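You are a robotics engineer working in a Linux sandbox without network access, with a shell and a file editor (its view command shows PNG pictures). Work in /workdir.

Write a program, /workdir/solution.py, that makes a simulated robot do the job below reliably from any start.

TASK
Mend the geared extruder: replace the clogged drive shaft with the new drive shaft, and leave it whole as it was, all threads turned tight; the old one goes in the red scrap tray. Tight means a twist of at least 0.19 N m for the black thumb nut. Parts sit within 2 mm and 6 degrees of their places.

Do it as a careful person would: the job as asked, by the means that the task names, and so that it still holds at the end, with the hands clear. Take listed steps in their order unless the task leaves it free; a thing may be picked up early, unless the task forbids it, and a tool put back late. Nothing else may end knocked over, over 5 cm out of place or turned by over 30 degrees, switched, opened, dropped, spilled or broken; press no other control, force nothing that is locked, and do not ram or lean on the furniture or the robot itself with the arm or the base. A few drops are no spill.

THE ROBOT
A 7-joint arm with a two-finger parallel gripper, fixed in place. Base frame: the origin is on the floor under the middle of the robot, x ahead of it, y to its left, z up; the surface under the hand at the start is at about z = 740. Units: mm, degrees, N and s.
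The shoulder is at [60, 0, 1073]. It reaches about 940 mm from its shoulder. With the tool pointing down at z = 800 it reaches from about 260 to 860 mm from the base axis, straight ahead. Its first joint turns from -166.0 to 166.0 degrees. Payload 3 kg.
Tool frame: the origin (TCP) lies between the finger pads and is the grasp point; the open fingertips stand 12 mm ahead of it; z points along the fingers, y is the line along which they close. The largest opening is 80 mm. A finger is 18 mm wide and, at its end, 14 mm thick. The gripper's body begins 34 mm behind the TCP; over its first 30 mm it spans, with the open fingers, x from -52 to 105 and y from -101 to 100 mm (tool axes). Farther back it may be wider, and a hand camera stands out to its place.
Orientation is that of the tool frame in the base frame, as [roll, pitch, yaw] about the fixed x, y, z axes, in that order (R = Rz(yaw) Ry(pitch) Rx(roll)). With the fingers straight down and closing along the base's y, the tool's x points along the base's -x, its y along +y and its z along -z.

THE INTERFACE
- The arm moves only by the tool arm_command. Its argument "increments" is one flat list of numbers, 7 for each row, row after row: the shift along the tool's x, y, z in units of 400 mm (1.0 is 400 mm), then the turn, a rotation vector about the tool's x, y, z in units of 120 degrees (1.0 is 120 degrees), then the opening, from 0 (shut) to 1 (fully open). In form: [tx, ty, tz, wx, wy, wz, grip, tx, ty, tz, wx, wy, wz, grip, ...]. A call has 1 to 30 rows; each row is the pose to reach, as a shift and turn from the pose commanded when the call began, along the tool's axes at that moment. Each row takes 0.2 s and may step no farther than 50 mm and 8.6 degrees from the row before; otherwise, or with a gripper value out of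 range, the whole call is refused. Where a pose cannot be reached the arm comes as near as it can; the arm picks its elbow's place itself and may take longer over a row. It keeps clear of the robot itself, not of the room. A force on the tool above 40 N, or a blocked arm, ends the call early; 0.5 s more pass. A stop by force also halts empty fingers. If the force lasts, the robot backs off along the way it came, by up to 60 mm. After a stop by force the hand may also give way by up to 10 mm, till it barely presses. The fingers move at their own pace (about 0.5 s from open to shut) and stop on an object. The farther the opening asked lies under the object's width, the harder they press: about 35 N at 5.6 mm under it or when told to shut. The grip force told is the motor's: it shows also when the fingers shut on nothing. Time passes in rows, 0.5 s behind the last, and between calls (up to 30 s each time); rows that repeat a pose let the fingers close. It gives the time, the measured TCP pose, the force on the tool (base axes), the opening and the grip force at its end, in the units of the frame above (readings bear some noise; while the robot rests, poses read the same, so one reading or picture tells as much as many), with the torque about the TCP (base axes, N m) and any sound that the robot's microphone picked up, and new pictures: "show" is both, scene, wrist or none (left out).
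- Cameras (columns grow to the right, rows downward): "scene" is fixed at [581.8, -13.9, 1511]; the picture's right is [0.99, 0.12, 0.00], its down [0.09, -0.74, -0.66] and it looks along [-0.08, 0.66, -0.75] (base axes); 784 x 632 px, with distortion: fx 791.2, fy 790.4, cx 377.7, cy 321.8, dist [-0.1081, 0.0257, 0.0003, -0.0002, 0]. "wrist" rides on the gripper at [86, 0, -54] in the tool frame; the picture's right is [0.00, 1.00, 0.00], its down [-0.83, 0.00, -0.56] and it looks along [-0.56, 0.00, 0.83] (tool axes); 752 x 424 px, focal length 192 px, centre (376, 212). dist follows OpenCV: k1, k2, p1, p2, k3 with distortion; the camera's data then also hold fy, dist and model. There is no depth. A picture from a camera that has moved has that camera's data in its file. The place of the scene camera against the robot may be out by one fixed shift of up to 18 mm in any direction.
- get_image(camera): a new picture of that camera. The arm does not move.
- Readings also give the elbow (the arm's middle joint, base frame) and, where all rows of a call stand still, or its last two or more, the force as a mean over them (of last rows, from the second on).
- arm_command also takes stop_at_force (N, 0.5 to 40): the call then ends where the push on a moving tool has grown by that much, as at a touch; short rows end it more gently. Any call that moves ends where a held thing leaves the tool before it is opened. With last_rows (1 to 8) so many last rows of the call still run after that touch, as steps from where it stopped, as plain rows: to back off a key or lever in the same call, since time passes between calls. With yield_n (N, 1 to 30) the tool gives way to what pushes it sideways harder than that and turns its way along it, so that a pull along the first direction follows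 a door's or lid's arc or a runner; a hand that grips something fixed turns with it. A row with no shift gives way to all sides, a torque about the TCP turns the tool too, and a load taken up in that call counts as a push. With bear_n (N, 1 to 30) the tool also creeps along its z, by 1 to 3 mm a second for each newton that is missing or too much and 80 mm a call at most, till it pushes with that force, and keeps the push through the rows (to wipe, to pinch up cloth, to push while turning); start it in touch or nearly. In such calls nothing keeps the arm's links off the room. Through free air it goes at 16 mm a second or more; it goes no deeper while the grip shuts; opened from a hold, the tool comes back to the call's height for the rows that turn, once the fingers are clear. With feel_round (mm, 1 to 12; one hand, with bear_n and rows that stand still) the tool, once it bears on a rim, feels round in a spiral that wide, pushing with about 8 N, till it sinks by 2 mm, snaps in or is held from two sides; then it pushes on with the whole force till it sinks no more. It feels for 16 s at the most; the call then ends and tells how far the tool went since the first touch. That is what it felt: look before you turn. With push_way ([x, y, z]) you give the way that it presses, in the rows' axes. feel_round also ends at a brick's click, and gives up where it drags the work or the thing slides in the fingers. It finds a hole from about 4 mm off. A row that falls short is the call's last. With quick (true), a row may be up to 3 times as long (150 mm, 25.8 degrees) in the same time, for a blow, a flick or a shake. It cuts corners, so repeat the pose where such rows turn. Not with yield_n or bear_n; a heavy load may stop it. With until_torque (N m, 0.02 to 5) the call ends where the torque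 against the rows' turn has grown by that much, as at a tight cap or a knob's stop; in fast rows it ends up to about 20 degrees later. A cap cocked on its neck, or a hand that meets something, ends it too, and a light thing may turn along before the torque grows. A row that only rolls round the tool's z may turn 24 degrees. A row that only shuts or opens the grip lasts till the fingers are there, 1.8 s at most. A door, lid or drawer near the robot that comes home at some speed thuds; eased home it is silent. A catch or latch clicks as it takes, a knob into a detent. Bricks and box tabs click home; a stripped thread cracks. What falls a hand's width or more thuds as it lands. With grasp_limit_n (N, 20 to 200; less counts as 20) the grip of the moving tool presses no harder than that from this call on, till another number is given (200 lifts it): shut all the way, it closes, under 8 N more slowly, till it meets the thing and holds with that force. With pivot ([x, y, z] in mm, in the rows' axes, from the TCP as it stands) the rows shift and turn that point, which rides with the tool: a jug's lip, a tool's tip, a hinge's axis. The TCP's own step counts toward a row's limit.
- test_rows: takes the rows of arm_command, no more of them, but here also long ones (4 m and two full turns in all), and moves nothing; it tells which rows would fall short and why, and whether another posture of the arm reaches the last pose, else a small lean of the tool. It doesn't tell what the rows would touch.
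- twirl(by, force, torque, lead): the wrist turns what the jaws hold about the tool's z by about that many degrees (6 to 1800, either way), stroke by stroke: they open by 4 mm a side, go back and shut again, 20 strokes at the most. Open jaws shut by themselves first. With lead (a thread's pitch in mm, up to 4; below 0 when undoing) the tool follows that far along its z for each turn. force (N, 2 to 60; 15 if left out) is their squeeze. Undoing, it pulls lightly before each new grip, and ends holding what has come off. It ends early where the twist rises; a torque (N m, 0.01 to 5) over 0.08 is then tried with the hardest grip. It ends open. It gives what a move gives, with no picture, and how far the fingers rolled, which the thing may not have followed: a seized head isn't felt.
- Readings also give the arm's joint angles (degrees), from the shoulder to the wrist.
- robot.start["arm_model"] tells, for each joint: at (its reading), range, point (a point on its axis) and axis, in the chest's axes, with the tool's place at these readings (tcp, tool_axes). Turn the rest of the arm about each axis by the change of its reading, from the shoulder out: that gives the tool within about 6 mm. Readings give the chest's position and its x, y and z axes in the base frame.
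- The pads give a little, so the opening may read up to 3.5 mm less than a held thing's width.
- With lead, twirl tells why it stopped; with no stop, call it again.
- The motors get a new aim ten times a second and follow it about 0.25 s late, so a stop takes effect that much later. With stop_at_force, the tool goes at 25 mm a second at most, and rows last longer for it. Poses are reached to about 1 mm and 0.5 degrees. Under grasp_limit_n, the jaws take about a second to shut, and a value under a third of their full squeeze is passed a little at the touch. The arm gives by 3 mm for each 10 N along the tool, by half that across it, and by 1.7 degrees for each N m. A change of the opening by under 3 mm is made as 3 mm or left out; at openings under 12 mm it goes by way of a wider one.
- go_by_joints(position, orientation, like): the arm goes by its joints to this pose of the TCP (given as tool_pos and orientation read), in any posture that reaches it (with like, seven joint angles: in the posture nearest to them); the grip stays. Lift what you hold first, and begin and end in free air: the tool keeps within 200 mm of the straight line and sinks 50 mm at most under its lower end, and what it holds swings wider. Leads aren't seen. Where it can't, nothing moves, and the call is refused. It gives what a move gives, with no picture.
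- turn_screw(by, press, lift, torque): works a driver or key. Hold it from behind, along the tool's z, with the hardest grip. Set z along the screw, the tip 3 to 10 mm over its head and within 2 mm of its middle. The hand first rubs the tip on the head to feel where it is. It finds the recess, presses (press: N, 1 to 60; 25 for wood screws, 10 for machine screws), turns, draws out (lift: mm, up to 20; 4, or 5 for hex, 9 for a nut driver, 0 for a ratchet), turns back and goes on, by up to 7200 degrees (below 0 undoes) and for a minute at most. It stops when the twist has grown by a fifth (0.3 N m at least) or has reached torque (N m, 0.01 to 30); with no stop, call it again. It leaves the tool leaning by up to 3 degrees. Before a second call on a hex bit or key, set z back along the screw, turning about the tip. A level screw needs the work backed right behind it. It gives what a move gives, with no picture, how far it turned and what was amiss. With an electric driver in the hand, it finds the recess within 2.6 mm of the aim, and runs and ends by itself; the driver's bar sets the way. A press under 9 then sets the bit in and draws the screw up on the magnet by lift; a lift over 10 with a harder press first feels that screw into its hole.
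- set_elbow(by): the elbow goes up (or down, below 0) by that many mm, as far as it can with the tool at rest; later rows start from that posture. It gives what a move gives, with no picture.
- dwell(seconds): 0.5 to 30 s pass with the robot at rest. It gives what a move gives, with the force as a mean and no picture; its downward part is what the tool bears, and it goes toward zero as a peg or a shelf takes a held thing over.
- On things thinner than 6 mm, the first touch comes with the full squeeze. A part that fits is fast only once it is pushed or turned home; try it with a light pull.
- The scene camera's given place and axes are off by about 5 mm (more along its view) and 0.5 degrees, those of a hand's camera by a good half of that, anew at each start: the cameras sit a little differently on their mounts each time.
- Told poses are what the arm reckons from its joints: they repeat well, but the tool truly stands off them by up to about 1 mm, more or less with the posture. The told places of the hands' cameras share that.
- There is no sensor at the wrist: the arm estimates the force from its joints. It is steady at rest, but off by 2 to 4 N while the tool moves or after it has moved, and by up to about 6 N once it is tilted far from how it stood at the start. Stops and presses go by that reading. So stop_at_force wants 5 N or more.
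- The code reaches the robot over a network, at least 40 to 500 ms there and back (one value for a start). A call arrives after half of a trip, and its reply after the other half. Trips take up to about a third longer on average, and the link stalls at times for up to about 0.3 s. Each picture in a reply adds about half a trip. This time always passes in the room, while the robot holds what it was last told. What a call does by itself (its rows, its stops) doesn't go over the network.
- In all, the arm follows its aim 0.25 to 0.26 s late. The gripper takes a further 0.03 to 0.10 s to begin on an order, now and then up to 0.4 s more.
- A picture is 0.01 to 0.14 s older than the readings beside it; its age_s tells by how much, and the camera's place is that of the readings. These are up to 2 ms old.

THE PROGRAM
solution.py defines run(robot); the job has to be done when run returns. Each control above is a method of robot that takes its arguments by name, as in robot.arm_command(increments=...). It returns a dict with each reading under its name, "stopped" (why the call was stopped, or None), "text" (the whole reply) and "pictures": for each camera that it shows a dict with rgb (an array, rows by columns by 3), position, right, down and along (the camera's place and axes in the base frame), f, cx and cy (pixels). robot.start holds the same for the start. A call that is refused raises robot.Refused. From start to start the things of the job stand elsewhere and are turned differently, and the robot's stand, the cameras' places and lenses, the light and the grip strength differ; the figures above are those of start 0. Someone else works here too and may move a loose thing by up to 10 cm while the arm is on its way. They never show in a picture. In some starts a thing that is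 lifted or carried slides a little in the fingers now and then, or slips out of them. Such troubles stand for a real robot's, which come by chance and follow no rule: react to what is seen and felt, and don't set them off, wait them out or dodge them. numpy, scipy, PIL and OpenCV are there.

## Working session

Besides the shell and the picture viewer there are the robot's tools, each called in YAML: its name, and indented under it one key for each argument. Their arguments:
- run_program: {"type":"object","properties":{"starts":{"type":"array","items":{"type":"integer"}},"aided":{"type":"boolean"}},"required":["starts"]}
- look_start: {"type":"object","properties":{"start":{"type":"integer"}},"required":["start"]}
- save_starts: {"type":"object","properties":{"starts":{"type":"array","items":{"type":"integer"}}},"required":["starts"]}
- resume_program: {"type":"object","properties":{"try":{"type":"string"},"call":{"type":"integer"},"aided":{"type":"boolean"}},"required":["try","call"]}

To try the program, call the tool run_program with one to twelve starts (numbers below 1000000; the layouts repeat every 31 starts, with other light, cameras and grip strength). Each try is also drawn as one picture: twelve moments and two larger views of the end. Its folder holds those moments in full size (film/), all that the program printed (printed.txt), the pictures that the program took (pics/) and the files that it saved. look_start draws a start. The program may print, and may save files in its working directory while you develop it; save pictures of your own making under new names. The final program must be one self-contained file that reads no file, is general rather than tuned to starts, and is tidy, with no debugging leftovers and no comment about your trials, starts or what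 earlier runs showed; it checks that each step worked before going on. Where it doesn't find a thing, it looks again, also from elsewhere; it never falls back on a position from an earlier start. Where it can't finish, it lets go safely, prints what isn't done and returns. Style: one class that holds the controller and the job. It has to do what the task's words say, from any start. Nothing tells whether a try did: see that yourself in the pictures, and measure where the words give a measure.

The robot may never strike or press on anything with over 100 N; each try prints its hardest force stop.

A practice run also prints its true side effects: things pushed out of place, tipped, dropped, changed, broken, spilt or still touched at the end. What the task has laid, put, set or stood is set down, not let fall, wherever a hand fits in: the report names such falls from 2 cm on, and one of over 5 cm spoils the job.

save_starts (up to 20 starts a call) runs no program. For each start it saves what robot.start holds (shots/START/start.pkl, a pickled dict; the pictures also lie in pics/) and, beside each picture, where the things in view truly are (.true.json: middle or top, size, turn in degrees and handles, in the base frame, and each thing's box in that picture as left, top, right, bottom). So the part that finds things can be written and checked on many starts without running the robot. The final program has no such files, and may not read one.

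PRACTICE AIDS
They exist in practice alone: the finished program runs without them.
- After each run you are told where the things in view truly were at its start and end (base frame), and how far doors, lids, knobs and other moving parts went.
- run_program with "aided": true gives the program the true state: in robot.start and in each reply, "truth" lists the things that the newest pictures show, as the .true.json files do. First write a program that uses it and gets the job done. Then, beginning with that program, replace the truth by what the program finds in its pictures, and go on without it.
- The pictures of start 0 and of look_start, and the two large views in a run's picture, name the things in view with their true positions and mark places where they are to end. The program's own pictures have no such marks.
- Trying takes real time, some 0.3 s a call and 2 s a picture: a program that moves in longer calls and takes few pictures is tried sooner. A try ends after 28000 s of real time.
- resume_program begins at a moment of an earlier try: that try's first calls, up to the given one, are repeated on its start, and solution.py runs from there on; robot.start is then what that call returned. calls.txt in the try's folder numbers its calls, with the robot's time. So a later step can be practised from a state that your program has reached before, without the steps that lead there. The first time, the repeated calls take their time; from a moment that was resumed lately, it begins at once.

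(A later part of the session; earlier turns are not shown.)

```bash
cd /workdir; cat src/a_geometry.py src/b_parts.py
```

```text
"""Replace the clogged drive shaft of the geared extruder.

Lengths are in mm and angles in degrees. Poses are 4 x 4 matrices in the base frame. The
extruder's own frame lies on the table under the drive shaft, with x toward the hot end and
y toward the motor. Each loose part's frame lies in the middle of its underside.
"""
from contextlib import suppress
from functools import cache
from itertools import dropwhile, product
from operator import itemgetter
from types import SimpleNamespace

import cv2
import numpy as np
from numpy.linalg import inv, norm
from scipy.optimize import least_squares
from scipy.spatial.transform import Rotation
from scipy.stats import gmean

LIGHT, YELLOW, GREEN, RED, PINK, ANY = range(6)
FIRST = itemgetter(0)
UP = np.array([0.0, 0.0, 1.0])
DOWN = np.diag([-1.0, 1.0, -1.0, 1.0])
TABLE_HEIGHT = 740.0
TIGHT_TWIST = 0.35
HEX_PLAY = 10.0
HOVER = 36.0
SPARE_OPENING = 14.0


# ---------------------------------------------------------------- poses

def shift(x=0.0, y=0.0, z=0.0):
    pose = np.eye(4)
    pose[:3, 3] = x, y, z
    return pose


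def turn(x=0.0, y=0.0, z=0.0):
    """The pose that turns by this rotation vector."""
    pose = np.eye(4)
    pose[:3, :3] = Rotation.from_rotvec([x, y, z], degrees=True).as_matrix()
    return pose


def apply(pose, points):
    return np.asarray(points, float) @ pose[:3, :3].T + pose[:3, 3]


def rotvec(pose):
    return Rotation.from_matrix(pose[:3, :3]).as_rotvec(degrees=True)


def bearing(vector):
    return np.degrees(np.arctan2(vector[1], vector[0]))


def wrap(angle, period=360.0):
    return (angle + period / 2) % period - period / 2


def lean(pose):
    """How far the pose's z axis leans from straight up."""
    return np.degrees(np.arccos(np.clip(pose[2, 2], -1, 1)))


def grid(xs, ys, zs=(0,)):
    return np.array(list(product(xs, ys, zs)), float)


# ---------------------------------------------------------------- shapes

def circle(radius, x=0.0, y=0.0, corners=20, start=0.0):
    angles = np.radians(start + np.arange(corners) * 360 / corners)
    return np.c_[x + radius * np.cos(angles), y + radius * np.sin(angles)]


def box(x0, x1, y0, y1, radius=0.0):
    """A rectangle's outline, anticlockwise, with rounded corners."""
    middles = [(x1 - radius, y1 - radius), (x0 + radius, y1 - radius),
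               (x0 + radius, y0 + radius), (x1 - radius, y0 + radius)]
    if not radius:
        return np.array(middles, float)
    return np.vstack([circle(radius, x, y, 12, 90 * i)[:4] for i, (x, y) in enumerate(middles)])


def cogs(count, root, tip, profile, start=0.0):
    """A toothed outline. The profile gives a tooth's corners as (part of a pitch, at the tip)."""
    corners = [(start + (i + at) * 360 / count, tip if out else root)
               for i in range(count) for at, out in profile]
    return np.vstack([circle(radius, corners=1, start=angle) for angle, radius in corners])


def sides(outline, spacing):
    """Points along an outline at z = 0, with the way it runs and its outward normal there."""
    rows = []
    for a, b in zip(outline, np.roll(outline, -1, 0)):
        count = max(1, round(norm(b - a) / spacing))
        x, y = (b - a) / norm(b - a)
        rows += [[*(a + (b - a) * (i + 0.5) / count), 0, x, y, 0, y, -x, 0] for i in range(count)]
    return np.array(rows)


def shape(edges=(), solids=(), skin=(), spots=()):
    """What is known of a thing's form.

    edges: rows of point, tangent, the normals of the two faces that meet there, colour channel,
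        contrast (+1: more of the colour inside, -1: less, 0: either), whether it is a marking,
        and the size of the detail that it belongs to
    solids: convex bodies, each as rows of outward normal and offset
    skin: points on the surface
    spots: rows of a point, the way it faces (zero: all ways), a colour channel (LIGHT stands
        for black) and whether that colour shows there
    """
    return SimpleNamespace(edges=np.reshape(edges, (-1, 16)), solids=list(solids),
                           skin=np.reshape(skin, (-1, 3)), spots=np.reshape(spots, (-1, 8)))


def edge_rows(points, tangents, first, second, *labels):
    columns = [np.broadcast_to(v, points.shape) for v in (points, tangents, first, second)]
    return np.hstack(columns + [np.tile(labels, (len(points), 1))])


def marking(outline, z, channel, contrast, facing=1, detail=np.inf):
    """An outline on a flat face that looks up (facing 1) or down (-1)."""
    at, way, out = np.split(sides(outline, 5), 3, axis=1)
    return shape(edge_rows(at + z * UP, way, facing * UP, out, channel, contrast, 1, detail))


def prism(outline, z0, z1, channel=None, contrast=0, spacing=6.0):
    """A convex body. With a channel, its silhouette is looked for in pictures."""
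    at, way, out = np.split(sides(outline, spacing), 3, axis=1)
    normals = sides(outline, np.inf)[:, 6:]
    corners = np.c_[outline, np.zeros(len(outline))]
    planes = np.vstack([np.c_[normals, np.sum(normals * corners, 1)], [*UP, z1], [*-UP, -z0]])
    count = max(1, round((z1 - z0) / min(spacing, 4)))
    rim, middle = np.vstack([at, corners]), corners.mean(0)
    skin = [rim + z * UP for z in np.linspace(z0, z1, count // 3 + 2)]
    skin += [middle + (at[::2] - middle) * part + z1 * UP for part in (0.2, 0.6)]
    edges = []
    if channel is not None:
        edges = [edge_rows(at + z * UP, way, side * UP, out, channel, contrast, 0, np.inf)
                 for z, side in ((z0, -1), (z1, 1))]
        edges += [edge_rows(corners + z * UP, UP, np.roll(normals, 1, 0), normals,
                            channel, contrast, 0, np.inf)
                  for z in z0 + (np.arange(count) + 0.5) * (z1 - z0) / count]
    return shape(np.vstack(edges) if edges else (), [planes], np.vstack(skin))


def spots(channel, points, facing=0.0, shows=True):
    ways = np.broadcast_to(facing, np.shape(points))
    return shape(spots=[[*point, *way, channel, shows] for point, way in zip(points, ways)])


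def ring(radius, z, count):
    return np.c_[circle(radius, corners=count), np.full(count, z)]


def join(*shapes):
    return shape(np.vstack([s.edges for s in shapes]), [body for s in shapes for body in s.solids],
                 np.vstack([s.skin for s in shapes]), np.vstack([s.spots for s in shapes]))


def placed(thing, pose):
    """The shape as it stands at a pose."""
    rotation = pose[:3, :3]
    edges, colours = thing.edges.copy(), thing.spots.copy()
    edges[:, :12] = (edges[:, :12].reshape(-1, 3) @ rotation.T).reshape(-1, 12)
    edges[:, :3] += pose[:3, 3]
    colours[:, :6] = np.c_[apply(pose, colours[:, :3]), colours[:, 3:6] @ rotation.T]
    solids = [np.c_[body[:, :3] @ rotation.T, body[:, 3] + body[:, :3] @ rotation.T @ pose[:3, 3]]
              for body in thing.solids]
    return shape(edges, solids, apply(pose, thing.skin), colours)


def hidden(points, eye, solids):
    """Which points a solid hides from the eye."""
    planes, firsts = np.vstack(solids), np.cumsum([0] + [len(body) for body in solids[:-1]])
    rate = planes[:, :3] @ (points - eye).T
    reach = (planes[:, 3] - 0.3 - planes[:, :3] @ eye)[:, None] / np.where(rate, rate, 1e-9)
    enters = np.maximum.reduceat(np.where(rate < 0, reach, 0), firsts)
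    leaves = np.minimum.reduceat(np.where(rate < 0, 1, reach), firsts)
    return (enters < leaves).any(0)


def gaps(points, solids):
    """About how far each point lies outside the nearest solid."""
    planes, firsts = np.vstack(solids), np.cumsum([0] + [len(body) for body in solids[:-1]])
    return np.maximum.reduceat(planes[:, :3] @ points.T - planes[:, 3:], firsts).min(0)


def gap(first, second):
    """About how far two shapes are apart."""
    return min(gaps(first.skin, second.solids).min(), gaps(second.skin, first.solids).min())


def lowest(thing, pose):
    return apply(pose, thing.skin)[:, 2].min()


# ---------------------------------------------------------------- the things of the job

GEAR = join(
    prism(circle(30), 0, 11.4),
    prism(circle(11), 11.4, 25, LIGHT),
    marking(circle(11), 25, LIGHT, 0),
    marking(circle(3.8, corners=12), 0, ANY, 0, facing=-1),
    *[marking(cogs(39, 28.3, 31.9, [(-0.33, 0), (-0.11, 1), (0.11, 1), (0.33, 0)], 90),
              z, LIGHT, 1, facing, detail=2.3) for z, facing in ((11.4, 1), (0, -1))],
    *[marking(circle(5.86, x, y, 14), z, LIGHT, -1, facing)
      for x, y in circle(19.35, 0, 0, 6, 30) for z, facing in ((11.4, 1), (0, -1))])

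NUT = join(
    shape(prism(cogs(12, 12.3, 13.5, [(-0.41, 0), (-0.08, 1), (0.08, 1), (0.41, 0)]),
                4.9, 14.7, LIGHT, -1, spacing=10).edges),
    prism(circle(12.7), 4.9, 14.7),
    prism(circle(8), 0, 4.9),
    marking(circle(4.95, corners=16), 14.7, YELLOW, 1),
    marking(circle(8, corners=16), 0, ANY, 0, facing=-1),
    marking(circle(2.7, corners=12), 0, ANY, 0, facing=-1),
    spots(LIGHT, ring(8.5, 12, 6)))

COVER = join(
    prism(box(-76, 76, -15.9, 15.9, 9), 0.8, 9.4, GREEN, 1),
    *[marking(circle(radius), 10, GREEN, contrast, detail=2)
      for radius, contrast in ((10.65, -1), (9.05, 1), (5.55, -1))],
    *[marking(circle(3.6, x, corners=12), 10, GREEN, -1, detail=5) for x in (-61.5, 61.5)],
    spots(GREEN, grid((-45, -20, 20, 45), (-6, 6), [8])))


def shaft_form(*rim):
    return join(prism(circle(3.95, corners=12), 0, 9.9, ANY, spacing=3),
                prism(circle(8.9, corners=24), 9.9, 27.8, *rim, spacing=3),
                prism(circle(3.9, corners=24), 27.8, 69, ANY, spacing=3),
                spots(YELLOW, [*grid([0], [0], (45, 55, 65)), *ring(18, 19, 4)], shows=False))


# The new shaft's hob is brass all over; the old one's wears a band of pink clog.
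NEW_SHAFT = join(shaft_form(YELLOW, 1), spots(YELLOW, grid((-4, 4), (-4, 4), (13, 25))))
OLD_SHAFT = join(shaft_form(ANY), spots(PINK, ring(8.9, 19, 12), ring(1, 0, 12)),
                 *[spots(YELLOW, ring(6.5, z, 6), way) for z, way in ((27.8, UP), (9.9, -UP))])

TRAY = join(
    shape(prism(box(-39, 39, -58.5, 58.5, 6), 0, 27, RED, 1).edges),
    prism(box(-39, 39, -58.5, 58.5), 0, 3),
    *[prism(box(x, x + 3, -58.5, 58.5), 0, 27) for x in (-39, 36)],
    *[prism(box(-39, 39, y, y + 3), 0, 27) for y in (-58.5, 55.5)],
    spots(RED, grid((-25, 25), (-45, 0, 45), (15,))))

# Base plate, block, idler, motor, pinion, hot end, inlet, guide tubes, pillars and studs.
BODY = join(
    prism(box(-84.5, 84.5, -44.3, 69.4), 0, 7.4, LIGHT, -1, spacing=10),
    prism(box(-76, 76, -34, 18), 7, 25),
    prism(circle(11, 0, -22, 8), 25, 38),
    prism(box(-21, 21, 19, 61, 6), 7, 55),
    prism(circle(9.5, 0, 40.5, 8), 55, 76),
    prism(box(76, 126, -12, 12), 0, 45),
    prism(box(-106, -76, -10, 10), 0, 8),
    *[prism(box(x, x + 33, -12, -8), 33, 37) for x in (-50, 17)],
    *[prism(box(x, x + 26, -25, 16), 25, 46) for x in (-76, 50)],
    *[prism(circle(3, x, corners=6), 46, 67) for x in (-61.5, 61.5)])

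WHOLE = join(BODY, placed(GEAR, shift(z=56)), placed(COVER, shift(z=46)),
             *[placed(NUT, shift(x, 0, 56)) for x in (-61.5, 61.5)],
             shape(solids=placed(OLD_SHAFT, shift(z=16)).solids))
WHOLE.spots = spots(GREEN, grid((-43, 43), (-8, 8), (54,))).spots

# The tool's height when the fingertips stand on the big gear's disc.
ON_GEAR_DISC = 79.4

# The instruction card leans back behind the motor. The hand keeps in front of its whole plane.
CARD = placed(shape(marking(box(-210, 210, 0, 282), 0, LIGHT, 1).edges,
                    prism(box(-600, 600, 0, 300), -200, 0, spacing=600).solids), turn(x=70))

# Where loose things may lie, in the extruder's frame.
BENCH = (-300, 262, -315, 220)


@cache
def fingers(opening, margin=0.0):
    """The fingers and the gripper's body in the tool frame, with a margin round them."""
    inner, side = opening / 2, margin / 2
    body = prism(box(-32 - margin, 32 + margin, -101 - margin, 101 + margin), -110, margin - 34)
    jaws = [prism(box(-9 - side, 9 + side, inner, inner + thick + side), z0, z1)
            for thick, z0, z1 in ((15, -4, 12), (25, -34, -4))]
    return join(body, *jaws, *[placed(jaw, turn(z=180)) for jaw in jaws])


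@cache
def hand(opening, margin):
    """The fingers, the body, the camera and the wrist."""
    camera = prism(box(-52 - margin, 105 + margin, -24 - margin, 24 + margin), -110, margin - 45)
    wrist = prism(circle(55 + margin, corners=8), -260, -110, spacing=25)
    return join(fingers(opening, margin), camera, wrist)


def grips(width, x, heights, yaws, tilts=(0,), backs=(0,), cost=0):
    """Ways to grip a part: their cost, the tool's pose in the part's frame and the part's width."""
    return [(cost + 4 * heights.index(z) + abs(tilt) + back,
             turn(z=yaw) @ shift(x, 0, z) @ DOWN @ turn(y=tilt) @ shift(z=-back), width)
            for z, yaw, tilt, back in product(heights, yaws, tilts, backs)]


def tumbles(tilts, step, yaws=(0,), least=0.01):
    """Attitudes that lean by these tilts, to all sides in steps of about so many degrees."""
    return [turn(z=way) @ turn(y=tilt) @ turn(z=yaw) for tilt, yaw in product(tilts, yaws)
            for way in np.arange(0, 360, step / max(np.sin(np.radians(tilt)), least))]


def loose(name, form, period=0, clarity=0.65, seat=None, berth=(0, -150), perches=(0,), rests=(),
          falls=(), holds=()):
    """A loose thing.

    period: the turn about its z after which it is the same; 0 if it is round
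    clarity: the score of a good match in a picture
    seat: its place in the extruder's frame
    berth: where it is best set aside, so that no part is carried over another
    perches: the heights at which it can rest on or over its seat
    rests, falls: how else than upright it can lie on the table, and how anywhere after a fall
    holds: how it can be gripped

    It also carries where it was last seen (pose), whether it has to be looked for (lost),
    how often a step with it went wrong (mishaps) and whether it is fitted and checked (home).
    """
    return SimpleNamespace(**locals(), pose=None, lost=False, mishaps=0, home=False)


def make_gear():
    around = range(0, 360, 15)
    return loose("big gear", GEAR, 120, seat=shift(z=56), berth=(0, -205), perches=(0, 19),
                 falls=tumbles((1, 15, 30, 90, 150, 165, 179), 15, (0, 20, 40)),
                 holds=grips(22, 0, (25,), around, (0, 15, -15))
                 + grips(63, 0, (5,), around, (63, 76, 127, 140, 153), (0, 4, 8)))


def make_nut(side, x):
    around = range(0, 360, 15)
    return loose(f"{side} thumb nut", NUT, 30, clarity=0.55, seat=shift(x, 0, 56),
                 berth=(2.4 * x, -110), perches=(0, 6),
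                 falls=tumbles((1, 30, 60, 90, 120, 150, 179), 30),
                 holds=grips(27, 0, (14, 17), around)
                 + grips(27, 0, (10,), around, (20, -20, 40, -40, 63, 76, 90, -76, 115), (4, 8))
                 + grips(27, 0, (-1.5,), around, (153, 160, 170)))


def make_cover():
    holds = [hold for cost, x in ((0, 36), (20, -36), (30, 58), (30, -58), (40, 10))
             for hold in grips(32, x, (13,), (0, 180), (0, 15, -15), (0, 2, 4), cost)]
    rolled = [(cost + 2 * abs(roll), shift(z=5) @ turn(x=roll) @ shift(z=-5) @ pose, width)
              for cost, pose, width in holds for roll in (0, 12, -12, 24, -24)]
    return loose("bearing cover", COVER, 180, seat=shift(z=46), berth=(0, -105),
                 falls=tumbles((1, 7, 14, 21), 6, least=1) + tumbles((15, 30), 6, (90,), least=1),
                 holds=rolled)


def make_shaft(kind, form):
    around, across = range(0, 360, 15), (45, 63, 76, 90, 104, 120)
    # In a tight spot, a lying shaft is pinched by the top of its hob, from end to end.
    pinches = [(cost + abs(skew) + 2 * abs(x), pose @ turn(z=90 + way + skew) @ shift(x), 21)
               for cost, pose, _ in grips(21, 0, (19,), (0, 15, -15), (90,), (15.5,), 60)
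               for way, skew, x in product((0, 180), range(-45, 46, 15), (0, 5, -5))]
    return loose(f"{kind} drive shaft", form, clarity=0.45, seat=shift(z=16),
                 rests=[shift(-26, 0, 9) @ turn(y=90)], falls=tumbles(range(1, 142, 10), 10),
                 holds=grips(7.5, 0, (56, 61, 48), around, (0, 8, -8, 16, -16, 24, -24))
                 + grips(7.5, 0, (56, 64, 47, 38), around, across, (0, 4, 8))
                 + grips(7.5, 0, (56, 64, 47, 38), around, np.negative(across), (0, 4, 8), 50)
                 + grips(18, 0, (19,), around, (*across, *np.negative(across)), (0, 4, 8), 70)
                 + pinches)


class ExtruderMender:
    """The controller and the job.

    An InterruptedError is a mishap after which a step is tried again; a RuntimeError ends the job.
    """

    def __init__(self, robot):
        self.robot = robot
        self.shoulder = np.add(robot.start["chest position"], robot.start["arm_model"]["point"][0])
        self.mount = np.zeros(6)
        self.frame = self.held = self.grip = self.width = None
        self.failed_grips, self.crowding = [], []
        self.jaws = 80.0
        self.note(robot.start)
        self.aim = self.tool

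        self.gear, self.cover = make_gear(), make_cover()
        self.nuts = [make_nut("left", -61.5), make_nut("right", 61.5)]
        self.old, self.new = make_shaft("clogged", OLD_SHAFT), make_shaft("new", NEW_SHAFT)
        self.tray, self.card = loose("scrap tray", TRAY, 180, perches=()), loose("card", CARD)
        self.stack = [self.new, self.cover, *self.nuts, self.gear]
        self.things = [*self.stack, self.old, self.tray, self.card]
```

```bash
cd /workdir; cat src/c_see.py src/d_move.py
```

```text
    # ------------------------------------------------------------ pictures

    def view(self, picture, tool=None):
        """A picture with its camera, split into brightness and four colour channels."""
        told = np.eye(4)
        told[:3] = np.transpose([picture[key] for key in ("right", "down", "along", "position")])
        rgb = cv2.GaussianBlur(picture["rgb"].astype(np.float32), (0, 0), 0.6)
        logs = np.log(rgb + 8)
        sample = logs[::4, ::4].reshape(-1, 3)
        logs -= np.median(sample - sample.mean(1, keepdims=True), 0) + np.median(sample)
        r, g, b = cv2.split(logs)
        colours = cv2.merge([logs.max(2),
                             np.clip(np.minimum(r, g) - b - np.maximum(g - r, 0), 0.1, 0.7),
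                             np.clip(g - np.maximum(r, b), 0.05, 0.5),
                             np.clip(r - np.maximum(g, b), 0.35, 1.0),
                             np.clip(np.minimum(r, b) - g, 0.08, 0.3)])
        return SimpleNamespace(
            told=told, tool=tool, rgb=rgb, colours=colours, slopes={}, dist=picture.get("dist"),
            focus=np.array([picture["f"], picture.get("fy", picture["f"])]),
            centre=np.array([picture["cx"], picture["cy"]]) - 0.5,
            size=np.array(rgb.shape[1::-1]),
            blocks=[] if tool is None else placed(fingers(round(self.opening)), tool).solids)

    def look(self, camera="wrist"):
        picture = self.robot.get_image(camera=camera)["pictures"][camera]
        return self.view(picture, self.tool if camera == "wrist" else None)

    def camera(self, view, mount=None):
        """The camera's pose. The wrist camera's is corrected by how it really sits on the hand."""
        if view.tool is None:
            return view.told
        mount = self.mount if mount is None else mount
        return shift(*view.tool[:3, :3] @ mount[:3]) @ view.told @ turn(*mount[3:])

    def project(self, view, points, mount=None):
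        camera = self.camera(view, mount)
        local = (points - camera[:3, 3]) @ camera[:3, :3]
        xy = local[..., :2] / np.maximum(local[..., 2:], 1)
        if view.dist is not None:
            square = np.minimum((xy * xy).sum(-1, keepdims=True), 1)
            xy = xy * (1 + view.dist[0] * square + view.dist[1] * square ** 2)
        return xy * view.focus + view.centre

    def outline(self, form, pose, view, others, finest):
        """The edges that should show, without detail of under so many pixels.

        Gives their points, outward normals in the picture, channels and contrasts.
        """
        thing, eye = placed(form, pose), self.camera(view)[:3, 3]
        edges = thing.edges
        rays, at = eye - edges[:, :3], self.project(view, edges[:, :3])
        first, second = ((rays * edges[:, i:i + 3]).sum(1) > 0 for i in (6, 9))
        edges = edges[np.where(edges[:, 14] > 0, first, first != second)
                      & (edges[:, 15] * view.focus[0] > finest * norm(rays, axis=1))
                      & ((at > 2) & (at < view.size - 3)).all(1)]
        edges = edges[~hidden(edges[:, :3], eye, [*thing.solids, *view.blocks, *others])]
        points = edges[:, :3]
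        outward = edges[:, 9:12] + edges[:, 6:9] * (1 - edges[:, 14:15])
        along, out = (self.project(view, points + 0.1 * way) - self.project(view, points)
                      for way in (edges[:, 3:6], outward))
        normals = along[:, ::-1] * [1, -1] / np.maximum(norm(along, axis=1, keepdims=True), 1e-9)
        normals *= np.sign((normals * out).sum(1, keepdims=True))
        return points, normals, edges[:, 12].astype(int), edges[:, 13]

    @staticmethod
    def pixels(view, at):
        """The row and column indices of these places in a picture."""
        return [np.clip(at[..., i] + 0.5, 0, view.size[i] - 1).astype(int) for i in (1, 0)]

    def agreement(self, view, at, normals, channels, contrasts, blur):
        """How well the picture's edges at these places lie as expected, from 0 to 1."""
        if blur not in view.slopes:
            smooth = cv2.GaussianBlur(view.colours, (0, 0), blur)
            slope = np.stack([np.gradient(smooth, axis=1), np.gradient(smooth, axis=0)], -1)
            steepest = norm(slope, axis=-1).argmax(-1)[..., None, None]
            slope = np.concatenate([slope, np.take_along_axis(slope, steepest, 2)], 2)
            slope /= np.sqrt((slope ** 2).sum(-1, keepdims=True) + (0.04 / (blur + 0.5)) ** 2)
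            slope[[0, -1]] = slope[:, [0, -1]] = 0
            view.slopes[blur] = slope
        slopes = view.slopes[blur][(*self.pixels(view, at), channels)]
        rise = np.einsum("...i,...i", slopes, normals)
        return np.square(rise * rise) * (rise * contrasts <= 0)

    def tinted(self, form, pose, offsets, views, share=0.3):
        """For each shift of a pose, whether two pictures (or the only one) show its colours."""
        if not len(form.spots):
            return np.ones(len(offsets), bool)
        points, ways = apply(pose, form.spots[:, :3]), form.spots[:, 3:6] @ pose[:3, :3].T
        channels, wanted = form.spots[:, 6].astype(int), form.spots[:, 7] > 0
        least, votes = np.array([-0.3, 0.2, 0.12, 0.5, 0.13])[channels], 0
        for view in views:
            at = self.project(view, points + offsets[:, None])
            strong = view.colours[(*self.pixels(view, at), channels)] > least
            shows = (strong != (channels == LIGHT)) & ((at > 0) & (at < view.size)).all(-1)
            rays = self.camera(view)[:3, 3] - points.mean(0) - offsets
            due = wanted & (rays @ ways.T >= 0.6 * np.outer(norm(rays, axis=1), norm(ways, axis=1)))
            votes += ((shows & due).sum(1) > share * due.sum(1)) & ((shows & ~wanted).sum(1) < 3)
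        return votes >= min(2, len(views))

    def search(self, form, poses, offsets, views, others, blur):
        """Try each pose at each shift. Gives the best of every 40 mm tile, best first."""
        tiles = np.unique(np.rint(offsets / 40), axis=0, return_inverse=True)[1].ravel()
        found = []
        for pose in poses:
            likely = self.tinted(form, pose, offsets, views)
            for tile in np.unique(tiles[likely]):
                group = offsets[likely & (tiles == tile)]
                middle, worth = group.mean(0), 0
                for view in views:
                    edges = self.outline(form, shift(*middle) @ pose, view, others, 6 * blur)
                    points, *looks = (column[::len(column) // 120 + 1] for column in edges)
                    at = self.project(view, points + (group - middle)[:, None])
                    worth += self.agreement(view, at, *looks, blur).sum(1) / (len(points) + 10)
                found.append((worth.max(), shift(*group[worth.argmax()]) @ pose))
        return [pose for _, pose in sorted(found, key=FIRST, reverse=True)]

    def matches(self, form, pose, view, others, reach):
        """Pair the expected edge points with the picture's edges within so many pixels.

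        Gives the points in the thing's frame, their normals, where they are seen, their weights
        and their channels.
        """
        points, normals, *looks = self.outline(form, pose, view, others, 1.4 * reach)
        if not len(points):
            return points, normals, normals, np.zeros(0), looks[0]
        steps = np.arange(-reach - 1, reach + 1.01, 0.5)
        expected = self.project(view, points)
        at = expected + steps[:, None, None] * normals
        profile = cv2.remap(view.rgb, at.astype(np.float32), None, cv2.INTER_CUBIC,
                            borderMode=cv2.BORDER_REPLICATE)
        rise = norm(profile[2:] - profile[:-2], axis=2)
        agree = self.agreement(view, at[2:-2], normals, *looks, 0.7)
        agree *= (rise[1:-1] >= rise[2:]) & (rise[1:-1] > rise[:-2]) & (agree > 0.15)
        nearness = np.exp(-0.5 * (steps[2:-2, None] / reach) ** 2)
        best, each = (agree * np.sqrt(rise[1:-1]) * nearness).argmax(0), np.arange(len(points))
        a, b, c = (rise[best + i, each] for i in range(3))
        peak = np.clip(0.25 * (a - c) / np.minimum(a - 2 * b + c, -1e-6), -0.5, 0.5)
        seen = expected + (steps[best + 2] + peak)[:, None] * normals
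        return apply(inv(pose), points), normals, seen, agree[best, each], looks[0]

    def fit(self, form, pose, views, others, slack, axes=None, reaches=(4, 2.5, 1.5)):
        """Bring a thing's edges onto those in the pictures. Gives a score from 0 to 1 and the pose.

        slack: how far the pose may be off along and about the axes (six values), and optionally
            how far the wrist camera's mount may be (six more), which is then corrected too
        """
        axes = shift(*pose[:3, 3]) if axes is None else axes
        slack, start, mount = np.r_[slack, np.zeros(12 - len(slack))], pose, self.mount

        def unpack(guess):
            change = np.zeros(12)
            change[slack > 0] = guess * slack[slack > 0]
            moved = axes @ shift(*change[:3]) @ turn(*change[3:6]) @ inv(axes) @ start
            return moved, mount + change[6:]

        def misses(guess):
            moved, fitted = unpack(guess)
            return np.concatenate([
                ((self.project(view, apply(moved, points), fitted) - seen) * normals).sum(1)
                for view, (points, normals, seen, *_) in zip(views, pairs)])

        def cost(guess):
            scaled = weights * misses(guess) / (reach / 4)
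            return np.r_[reach / 4 * np.sign(scaled) * np.sqrt(np.log1p(scaled ** 2)), 0.7 * guess]

        guess = np.zeros(np.count_nonzero(slack))
        for reach in reaches:
            pairs = [self.matches(form, pose, view, others, reach) for view in views]
            weights, channels = (np.concatenate([pair[i] for pair in pairs]) for i in (3, 4))
            guess = least_squares(cost, guess, max_nfev=15).x
            pose, self.mount = unpack(guess)
        counts = np.bincount(channels, minlength=1)
        scores = np.bincount(channels, weights * np.exp(-misses(guess) ** 2), 1) / (counts + 5)
        in_sight = counts.max() > 20 * len(views)
        return (gmean(scores[counts > 4] + 0.01) if in_sight else 0.0), pose

    # ------------------------------------------------------------ moving

    def note(self, reply):
        """Keep the readings of a reply, and notice when the held part is gone."""
        self.tool = shift(*reply["tool_pos"])
        attitude = Rotation.from_euler("xyz", reply["orientation"], degrees=True)
        self.tool[:3, :3] = attitude.as_matrix()
        self.opening, self.stopped = reply["opening"], reply["stopped"] or ""
        self.last_joint = reply["joint angles"][-1]
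        if self.held:
            part = self.held
            part.pose = self.tool @ inv(self.grip)
            if "left the tool" in self.stopped or self.opening < self.width / 3:
                self.held, part.lost = None, True
                raise InterruptedError(f"the {part.name} slipped out of the fingers")

    def order(self, control, aim=None, **arguments):
        """Call a control. The next rows start from its aim, or from where it stopped short."""
        reply = getattr(self.robot, control)(**arguments)
        try:
            self.note(reply)
        finally:
            reached = aim is not None and not self.stopped and "out of reach" not in reply["text"]
            self.aim = aim if reached else self.tool
        return reply

    def rows(self, poses):
        steps = [inv(self.aim) @ pose for pose in poses]
        return [float(value) for step in steps
                for value in (*step[:3, 3] / 400, *rotvec(step) / 120, self.jaws / 80)]

    def azimuth(self, pose):
        return bearing(pose[:3, 3] - self.shoulder)

    def roll(self, pose):
        """About how the arm's last joint stands with the tool at this pose."""
        return wrap(self.azimuth(pose) - bearing(pose[:2, 1]) + 135) - 45

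    def stretch(self, pose):
        """How long the arm is with the tool at this pose. It can't be over 807 mm."""
        wrist = pose[:3, 3] - 210 * pose[:3, 2] - self.shoulder
        along = wrist @ pose[:3, 2]
        return np.hypot(along, norm(wrist - along * pose[:3, 2]) - 88) + 88

    def path(self, start, goal, step):
        """Poses along the straight line, kept in reach and turning as the last joint allows."""
        roll = self.last_joint + wrap(self.roll(start) - self.last_joint)
        swing = wrap(self.azimuth(goal) - self.azimuth(start)) - self.roll(goal) + roll
        swing = wrap(swing) if abs(wrap(swing)) < 20 else swing
        tilt = rotvec(inv(start) @ turn(z=-swing) @ goal)
        line = goal[:3, 3] - start[:3, 3]
        count = int(max(norm(line) / step, (abs(swing) + norm(tilt)) / 7.5)) + 1
        poses = []
        for share in np.arange(1, count + 1) / count:
            pose = turn(z=swing * share) @ start @ turn(*tilt * share)
            pose[:3, 3] = start[:3, 3] + line * share
            pose[:3, 3] -= max(0, self.stretch(pose) - 800) * turn(z=self.azimuth(pose))[:3, 0]
            poses.append(pose)
        return poses

    def follow(self, goal, step, **options):
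        """Go straight toward a pose until it is reached or the arm stops short of it."""
        poses = self.path(self.aim, goal, step)
        for first in range(0, len(poses), 22):
            rows = poses[first:first + 22]
            self.order("arm_command", rows[-1], increments=self.rows(rows + rows[-1:]), **options)
            if self.aim is not rows[-1]:
                return

    def move(self, goal):
        """Go straight to a pose through free air."""
        if np.allclose(goal, self.aim, atol=1e-3):
            return
        self.follow(goal, 25 if self.held else 40)
        if self.stopped or norm(self.tool[:3, 3] - goal[:3, 3]) > 4:
            self.aim = self.tool
            raise InterruptedError(self.stopped or "the arm fell short of a pose")

    def lower(self, goal, force=7):
        """Go down gently as far as a pose or a touch. Gives how far above the pose it ended."""
        self.follow(goal, 3, stop_at_force=force)
        return self.tool[2, 3] - goal[2, 3]

    def rise(self, height):
        self.move(shift(z=height) @ self.aim)

    def rise_clear(self):
        self.rise(max(0, TABLE_HEIGHT + 200 - self.tool[2, 3]))

    def set_jaws(self, opening):
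        self.jaws = opening
        self.order("arm_command", self.aim, increments=self.rows([self.aim] * 3))

    def release(self):
        """Open the fingers and lift them off."""
        self.held = None
        self.set_jaws(self.width + SPARE_OPENING)
        self.rise(HOVER)

    # ------------------------------------------------------------ planning

    def surroundings(self, without=None):
        """The extruder and the loose things whose places are known, but for the held one."""
        known = [thing for thing in self.things if thing.pose is not None and not thing.lost]
        return join(placed(BODY, self.frame), *[placed(thing.form, thing.pose) for thing in known
                                                if thing not in (without, self.held)])

    def is_free(self, tool, others, opening, margin, room=0.0):
        """Whether the hand keeps a margin to everything, and the held part this much room."""
        mine = hand(round(opening), margin)
        if lowest(mine, tool) < self.frame[2, 3] or gap(placed(mine, tool), others) < 0:
            return False
        if self.held and room:
            return gap(placed(self.held.form, tool @ inv(self.grip)), others) > room
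        return True

    def in_reach(self, tool):
        """Whether the wrist is neither too far out nor too near, nor turned to the end."""
        return 290 < self.stretch(tool) < 798 and -196 < self.roll(tool) < 105

    def joints_allow(self, tool):
        """For a pose that leans much, ask the robot whether its joints go that far."""
        if lean(tool @ DOWN) < 20:
            return True
        poses = self.path(self.aim, tool, 40)
        rows = self.rows(poses[::-1][::len(poses) // 30 + 1][::-1])
        return "every row is in reach" in self.robot.test_rows(increments=rows)["text"]

    def choose(self, options, target=None, room=0.0):
        """The best of some options (cost, tool pose, opening) that is in reach and has room."""
        others, ranked, refused = self.surroundings(target), [], set()
        for index, (cost, pose, _) in enumerate(options):
            if self.in_reach(pose):
                roll = self.roll(pose)
                cost += lean(pose @ DOWN) / 2 + abs(roll) / 15 + abs(roll - self.last_joint) / 20
                ranked += [(cost + 50 / (margin + 0.5), margin, index) for margin in (10, 5, 2, 0)]
        for _, margin, index in sorted(ranked):
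            _, pose, opening = options[index]
            attitude = tuple(np.rint(rotvec(pose @ DOWN) / 5))
            if attitude not in refused and self.is_free(pose, others, opening, margin, room):
                if self.joints_allow(pose):
                    return pose, opening
                refused.add(attitude)
        raise InterruptedError("no pose of the hand is both in reach and clear")

    def clear_height(self, poses, others):
        """By how much these poses have to be raised to pass over everything."""
        sway = 0.1 * norm(self.held.form.skin - self.grip[:3, 3], axis=1).max() if self.held else 0
        height = 0
        for pose in poses:
            while height < 200 and not self.is_free(shift(z=height) @ pose, others,
                                                    self.opening, 5, 5 + sway):
                height += 5
        return height

    def travel(self, goal):
        """Go up, across and down to a pose, no higher than is needed."""
        level = max(self.aim[2, 3], goal[2, 3])
        start, end = (shift(z=level - pose[2, 3]) @ pose for pose in (self.aim, goal))
        over = shift(z=self.clear_height([start] + self.path(start, end, 12), self.surroundings()))
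        for pose in (over @ start, over @ end, goal):
            self.move(pose)

    def upright(self, x, y, z, yaw=0):
        """The tool pointing down at a place in the extruder's frame, its camera to the front."""
        return self.frame @ shift(x, y, z) @ turn(z=90 + yaw) @ DOWN

    def outward(self, azimuth, radius, height):
        """The tool pointing down at a place round the shoulder, its camera to the robot."""
        return shift(*self.shoulder[:2]) @ turn(z=azimuth) @ shift(radius, 0, height) @ DOWN

    def swing(self, goal, like):
        """Go to a pose by the joints, in a posture like this one. False if that is refused."""
        angles = Rotation.from_matrix(goal[:3, :3]).as_euler("xyz", degrees=True)
        try:
            self.order("go_by_joints", position=goal[:3, 3].tolist(), orientation=angles.tolist(),
                       like=[float(angle) for angle in like])
        except self.robot.Refused:
            return False
        return True

    def unhook(self):
        """Get the forearm out from behind the stand's mast: swing back, fold, turn and unfold."""
        behind = (self.azimuth(self.tool) + more for more in (20, 35, 50, 65))
        if not any(self.swing(self.outward(azimuth, 400, 1100),
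                              [min(azimuth, 160), -30, max(azimuth - 160, 0), 140, 0, 65, 0])
                   for azimuth in behind):
            raise RuntimeError("the arm can't leave its posture")
        fold = [(400, 1100), (380, 1250), (300, 1350), (200, 1380), (130, 1380), (90, 1380)]
        stops = [(170, *fold[0])] + [(180, *place) for place in fold]
        stops += [(azimuth, *fold[-1]) for azimuth in range(160, 79, -20)]
        for stop in stops + [(80, 200, 1380), (80, 300, 1300), (80, 400, 1100)]:
            self.follow(self.outward(*stop), 40)

    def swing_to(self, goal):
        """Go to a pose high over the table and take the ordinary posture, elbow up."""
        like = [self.azimuth(goal), 0, 0, 110, 0, 70, 0]
        if not self.swing(goal, like):
            self.unhook()
            if not self.swing(goal, like):
                raise RuntimeError("the arm can't get to the extruder")
```

```bash
cd /workdir; cat src/e_find.py
```

```text
    # ------------------------------------------------------------ finding things

    def spot_extruder(self, view):
        """Look for the whole extruder anywhere in reach. Gives its frame, or None."""
        cells = grid(np.arange(-900, 960, 4), np.arange(-900, 900, 4), [TABLE_HEIGHT])
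        cells = cells[np.abs(norm((cells - self.shoulder)[:, :2], axis=1) - 600) < 300]
        found = self.search(WHOLE, [turn(z=yaw) for yaw in range(0, 360, 8)], cells, [view], [], 2)
        fits = [self.fit(WHOLE, pose, [view], [], (8, 8, 8, 1, 1, 4), reaches=(6, 4, 2.5, 1.5))
                for pose in found[:6]]
        score, pose = max(fits, key=FIRST, default=(0, None))
        if score < 0.3:
            return None
        # Only the base plate tells the front from the back.
        fits = [self.fit(BODY, way, [view], placed(WHOLE, way).solids, (1, 1, 0, 0, 0, 0.5))
                for way in (pose, pose @ turn(z=180))]
        score, pose = max(fits, key=FIRST)
        if score < 0.3:
            return None
        return shift(*pose[:2, 3], TABLE_HEIGHT) @ turn(z=bearing(pose[:2, 0]))

    def overviews(self):
        """The first picture of the scene, then new ones of both cameras with the arm elsewhere."""
        yield self.view(self.robot.start["pictures"]["scene"])
        first = self.azimuth(self.tool)
        for azimuth in sorted(range(-120, 121, 40), key=lambda azimuth: abs(azimuth - first)):
            self.swing_to(self.outward(azimuth, 520, TABLE_HEIGHT + 310))
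            yield self.look()
            yield self.look("scene")

    def find_extruder(self):
        """Look for the extruder until a closer look bears a sighting out. Gives the close views."""
        for view in self.overviews():
            self.frame, self.mount = self.spot_extruder(view), np.zeros(6)
            if self.frame is not None:
                try:
                    return self.measure_extruder()
                except InterruptedError as mishap:
                    print(f"Mishap: {mishap}.")
                    self.rise_clear()
        raise RuntimeError("the extruder isn't to be seen")

    def fit_extruder(self, views, reaches):
        """Fit the extruder's frame and the wrist camera's mount together."""
        slack = (4, 4, 0, 0, 0, 2, 3, 3, 10, 0.5, 0.5, 0.5)
        score, self.frame = self.fit(WHOLE, self.frame, views, [], slack, reaches=reaches)
        if score < 0.33:
            raise InterruptedError("the pictures of the extruder don't agree")

    def measure_extruder(self):
        """Fix the extruder's frame from several views and a touch. Gives the close views."""
        reach = norm((self.frame[:3, 3] - self.shoulder)[:2])
        self.swing_to(self.outward(self.azimuth(self.frame), reach - 170, TABLE_HEIGHT + 260))
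        self.rise(-70)
        views = [self.look()]
        near = grid(np.arange(-45, 45, 2.5), np.arange(-45, 45, 2.5))
        turned = [self.frame @ turn(z=yaw) for yaw in (-3, 0, 3)]
        found = self.search(WHOLE, turned, near, views, [], 1.5)
        if not found:
            raise InterruptedError("the hand's camera doesn't see the extruder")
        self.frame = self.fit(WHOLE, found[0], views, [], (5, 5, 0, 0, 0, 3))[1]
        for place in ((20, 0, 125, -85), (-20, 0, 125, 85), (0, 20, 125)):
            self.move(self.upright(*place))
            views.append(self.look())
        self.fit_extruder(views, (10, 6, 4, 2.5))
        self.jaws = 36
        self.move(self.upright(0, 0, 110))
        error = self.lower(self.upright(0, 0, ON_GEAR_DISC - 15)) - 15
        if not self.stopped:
            raise InterruptedError("the fingers don't feel the big gear")
        self.rise(HOVER)
        self.frame = shift(z=error) @ self.frame
        self.fit_extruder(views, (6, 4, 2.5, 1.5))
        return views[1:]

    def take_stock(self):
        """Find the extruder with its parts, and what stands round it."""
        views = self.find_extruder()
        for part in (self.gear, *self.nuts, self.cover, self.old):
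            part.pose = self.frame @ part.seat
        self.find_card(views)
        for thing in (self.tray, self.new):
            score, pose = self.spot(thing, views)
            if score > 0.3 and lean(pose) < 3:
                thing.pose = pose
            thing.lost = thing.pose is None or score < 0.75

    def find_card(self, views):
        """Find the instruction card, if one stands behind the extruder."""
        behind = grid(range(-150, 151, 10), range(90, 280, 3)) @ self.frame[:3, :3].T
        others = self.surroundings().solids
        found = self.search(CARD, [self.frame @ turn(z=yaw) for yaw in range(-12, 13, 2)],
                            behind, views[-1:], others, 2)
        fits = [self.fit(CARD, pose, views, others, (10, 5, 0, 0, 0, 2), reaches=(6, 4, 2.5))
                for pose in found[:6]]
        score, pose = max(fits, key=FIRST)
        self.card.pose = pose if score > 0.1 else None

    def best_fit(self, thing, poses, views):
        """Refine some guesses of a thing's pose. Gives the best one's score, about 1 if it is
        as good as usual, and the pose. A thing that stands upright stays so, at its height.
        """
        others, fits = self.surroundings(thing).solids, []
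        for pose in poses:
            give = 0 if lean(pose) < 0.5 else 4 if len(views) > 1 else 0.5
            slack = (2 + give / 2, 2 + give / 2, give, 2 * give, 2 * give, 4 + give)
            middle = shift(*apply(pose, thing.form.skin.mean(0)))
            reaches = (6, 4, 2.5, 1.5) if give > 1 else (4, 2.5, 1.5)
            score, pose = self.fit(thing.form, pose, views, others, slack, middle, reaches)
            if self.plausible(thing, [pose], 1):
                coloured = self.tinted(thing.form, pose, np.zeros((1, 3)), views).all()
                fits.append((score / thing.clarity / (1 if coloured else 2), pose))
        return max(fits, key=FIRST, default=(0, None))

    def confirm(self, thing, *views):
        """Whether a thing is within a few mm of where it was thought to be; refines its pose."""
        yaws = range(-16, 15, 4) if thing.period else [0]
        poses, near = [thing.pose @ turn(z=yaw) for yaw in yaws], grid(range(-7, 8), range(-7, 8))
        found = self.search(thing.form, poses, near, views, self.surroundings(thing).solids, 1)
        score, pose = self.best_fit(thing, [thing.pose] + found[:3], views)
        thing.lost = score < 0.3
        if not thing.lost:
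            thing.pose = pose
        return not thing.lost

    def on_seat(self, part):
        """Whether a part was last seen on or right over its seat."""
        return (part.pose is not None and lean(part.pose) < 10
                and norm((self.frame @ part.seat - part.pose)[:2, 3]) < 4)

    def is_askew(self, part):
        """Whether a part was last seen other than upright on the table or on its seat."""
        if part.pose is None:
            return False
        raised = part.pose[2, 3] > self.frame[2, 3] + 3
        return lean(part.pose) > 3 or (raised and not self.on_seat(part))

    def cells(self, views, radius, step, heights):
        """Places on and over the bench, this near to where the hand stood for some pictures."""
        xs, ys = np.arange(*BENCH[:2], step), np.arange(*BENCH[2:], step)
        cells = apply(self.frame, grid(xs, ys, heights))
        return cells[norm(cells[:, :2] - views[-1].tool[:2, 3], axis=1) < radius]

    def plausible(self, thing, poses, count):
        """The first so many distinct poses at which a thing isn't sunk in anything."""
        skin, others, kept = thing.form.skin, self.surroundings(thing).solids, []
        core, axis = (skin + skin.mean(0)) / 2, [(0, 0, 0), (0, 0, 40)]
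        for pose in poses:
            if len(kept) == count:
                break
            repeats = any(norm(apply(pose - other, axis)) <= 9 for other in kept)
            if ((thing.period > 30 or not repeats)
                    and lowest(thing.form, pose) > self.frame[2, 3] - 7
                    and np.quantile(gaps(apply(pose, core), others), 0.2) > 0):
                kept.append(pose)
        return kept

    def spot(self, thing, views):
        """The score and pose of the best match of a thing at rest on the table or on its seat."""
        turns = [turn(z=yaw) for yaw in range(0, thing.period or 1, 6)]
        poses = turns + [turn(z=yaw) @ rest for rest in thing.rests for yaw in range(0, 360, 8)]
        others = self.surroundings(thing).solids
        found = self.search(thing.form, poses, self.cells(views, 300, 2.5, [0]), views, others, 1.5)
        found = self.plausible(thing, found, 8)
        for height in thing.perches:
            poses = [self.frame @ shift(z=height) @ thing.seat @ pose for pose in turns]
            poses = self.search(thing.form, poses, np.zeros((1, 3)), views, others, 1.5) + poses
            found += self.plausible(thing, poses, 2)
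        return self.best_fit(thing, found, views)

    def spot_fallen(self, part, views):
        """The score and pose of the best match of a part that lies anyhow and at any height."""
        coloured = part.form.spots[part.form.spots[:, 7] > 0]
        radius, step = (150, 4) if len(coloured) else (80, 5)
        cells, poses = self.cells(views, radius, step, np.arange(0, 90, step)), part.falls
        if len(coloured):
            # Whatever the part's attitude, one of its colours shows near the middle of its spots.
            cloud = join(*[spots(channel, grid(*[(-4, 4)] * 3)) for channel in set(coloured[:, 6])])
            cells = cells[self.tinted(cloud, shift(), cells, views, 0.2)]
            poses = [pose @ shift(*-coloured[:, :3].mean(0)) for pose in poses]
        found = self.search(part.form, poses, cells, views, self.surroundings(part).solids, 2)
        return self.best_fit(part, self.plausible(part, found, 12), views)

    def survey(self, x, y):
        """Three pictures of a place on the bench, each from another side."""
        views = []
        for yaw in (70, -70, 0):
            stands = product(range(-90, 181, 30), (130, 160), (0, -20, 20), (0, -15))
            goal, _ = self.choose([
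                (abs(back) / 3 + abs(more), self.upright(x, y - back, z, yaw + more) @ turn(y=tilt),
                 self.jaws) for back, z, more, tilt in stands])
            self.travel(goal)
            views.append(self.look())
        return views

    def seek(self, thing):
        """Look for a thing from above: where it last was, then all round the extruder."""
        places = [(0, -100), (0, 110), (-170, -80), (170, -80), (-170, 90), (170, 90), (0, -240)]
        if thing.pose is not None:
            places.insert(0, (inv(self.frame) @ thing.pose)[:2, 3])
        if not self.held:
            self.jaws = 60
        for place in places:
            views = self.survey(*place)
            score, pose = self.spot(thing, views)
            if score < 0.8:
                other_score, other_pose = self.spot_fallen(thing, views)
                if other_score > score + 0.05:
                    score, pose = other_score, other_pose
            if score > 0.62:
                break
        else:
            raise RuntimeError(f"the {thing.name} isn't to be seen")
        if thing.period and thing.pose is not None:
            turned = bearing((inv(pose) @ thing.pose)[:2, 0])
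            pose = pose @ turn(z=thing.period * round(turned / thing.period))
        thing.pose, thing.lost = pose, False
        for other in self.neighbours(thing, 15):
            self.confirm(other, *views)

    def neighbours(self, thing, distance):
        """The parts that lie off their seats within this distance of a thing, the nearest first."""
        body = placed(thing.form, thing.pose)
        apart = [(gap(placed(part.form, part.pose), body), part) for part in self.stack
                 if part not in (thing, self.held) and not part.lost and not self.on_seat(part)]
        return [part for space, part in sorted(apart, key=FIRST) if space < distance]

    def check_grip(self):
        """See how the held part sits in the fingers: it may have slid or turned between them."""
        part, view = self.held, self.look()
        offsets = grid(range(-4, 5), [0], range(-8, 21)) @ self.tool[:3, :3].T
        turned = [self.tool @ turn(y=pitch) @ inv(self.grip) @ turn(z=yaw)
                  for pitch in range(-24, 25, 4)
                  for yaw in (range(0, 30, 6) if part.form is NUT else [0])]
        guesses = [part.pose] + self.search(part.form, turned, offsets, [view], [], 1)[:4]
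        slack = (0.5, 0.2, 2, 0.3, 2, 3 if 0 < part.period < 180 else 0)
        fits = [self.fit(part.form, pose, [view], [], slack, self.tool) for pose in guesses]
        score, pose = max(fits, key=lambda item: item[0] + 0.04 * (item is fits[0])
                          - 0.03 * abs((inv(self.tool) @ item[1] @ self.grip)[0, 3]))
        moved = norm(apply(pose, part.form.skin) - apply(part.pose, part.form.skin), axis=1).max()
        if score > 0.25 and (part.period or moved > 2):
            part.pose, self.grip = pose, inv(pose) @ self.tool
```

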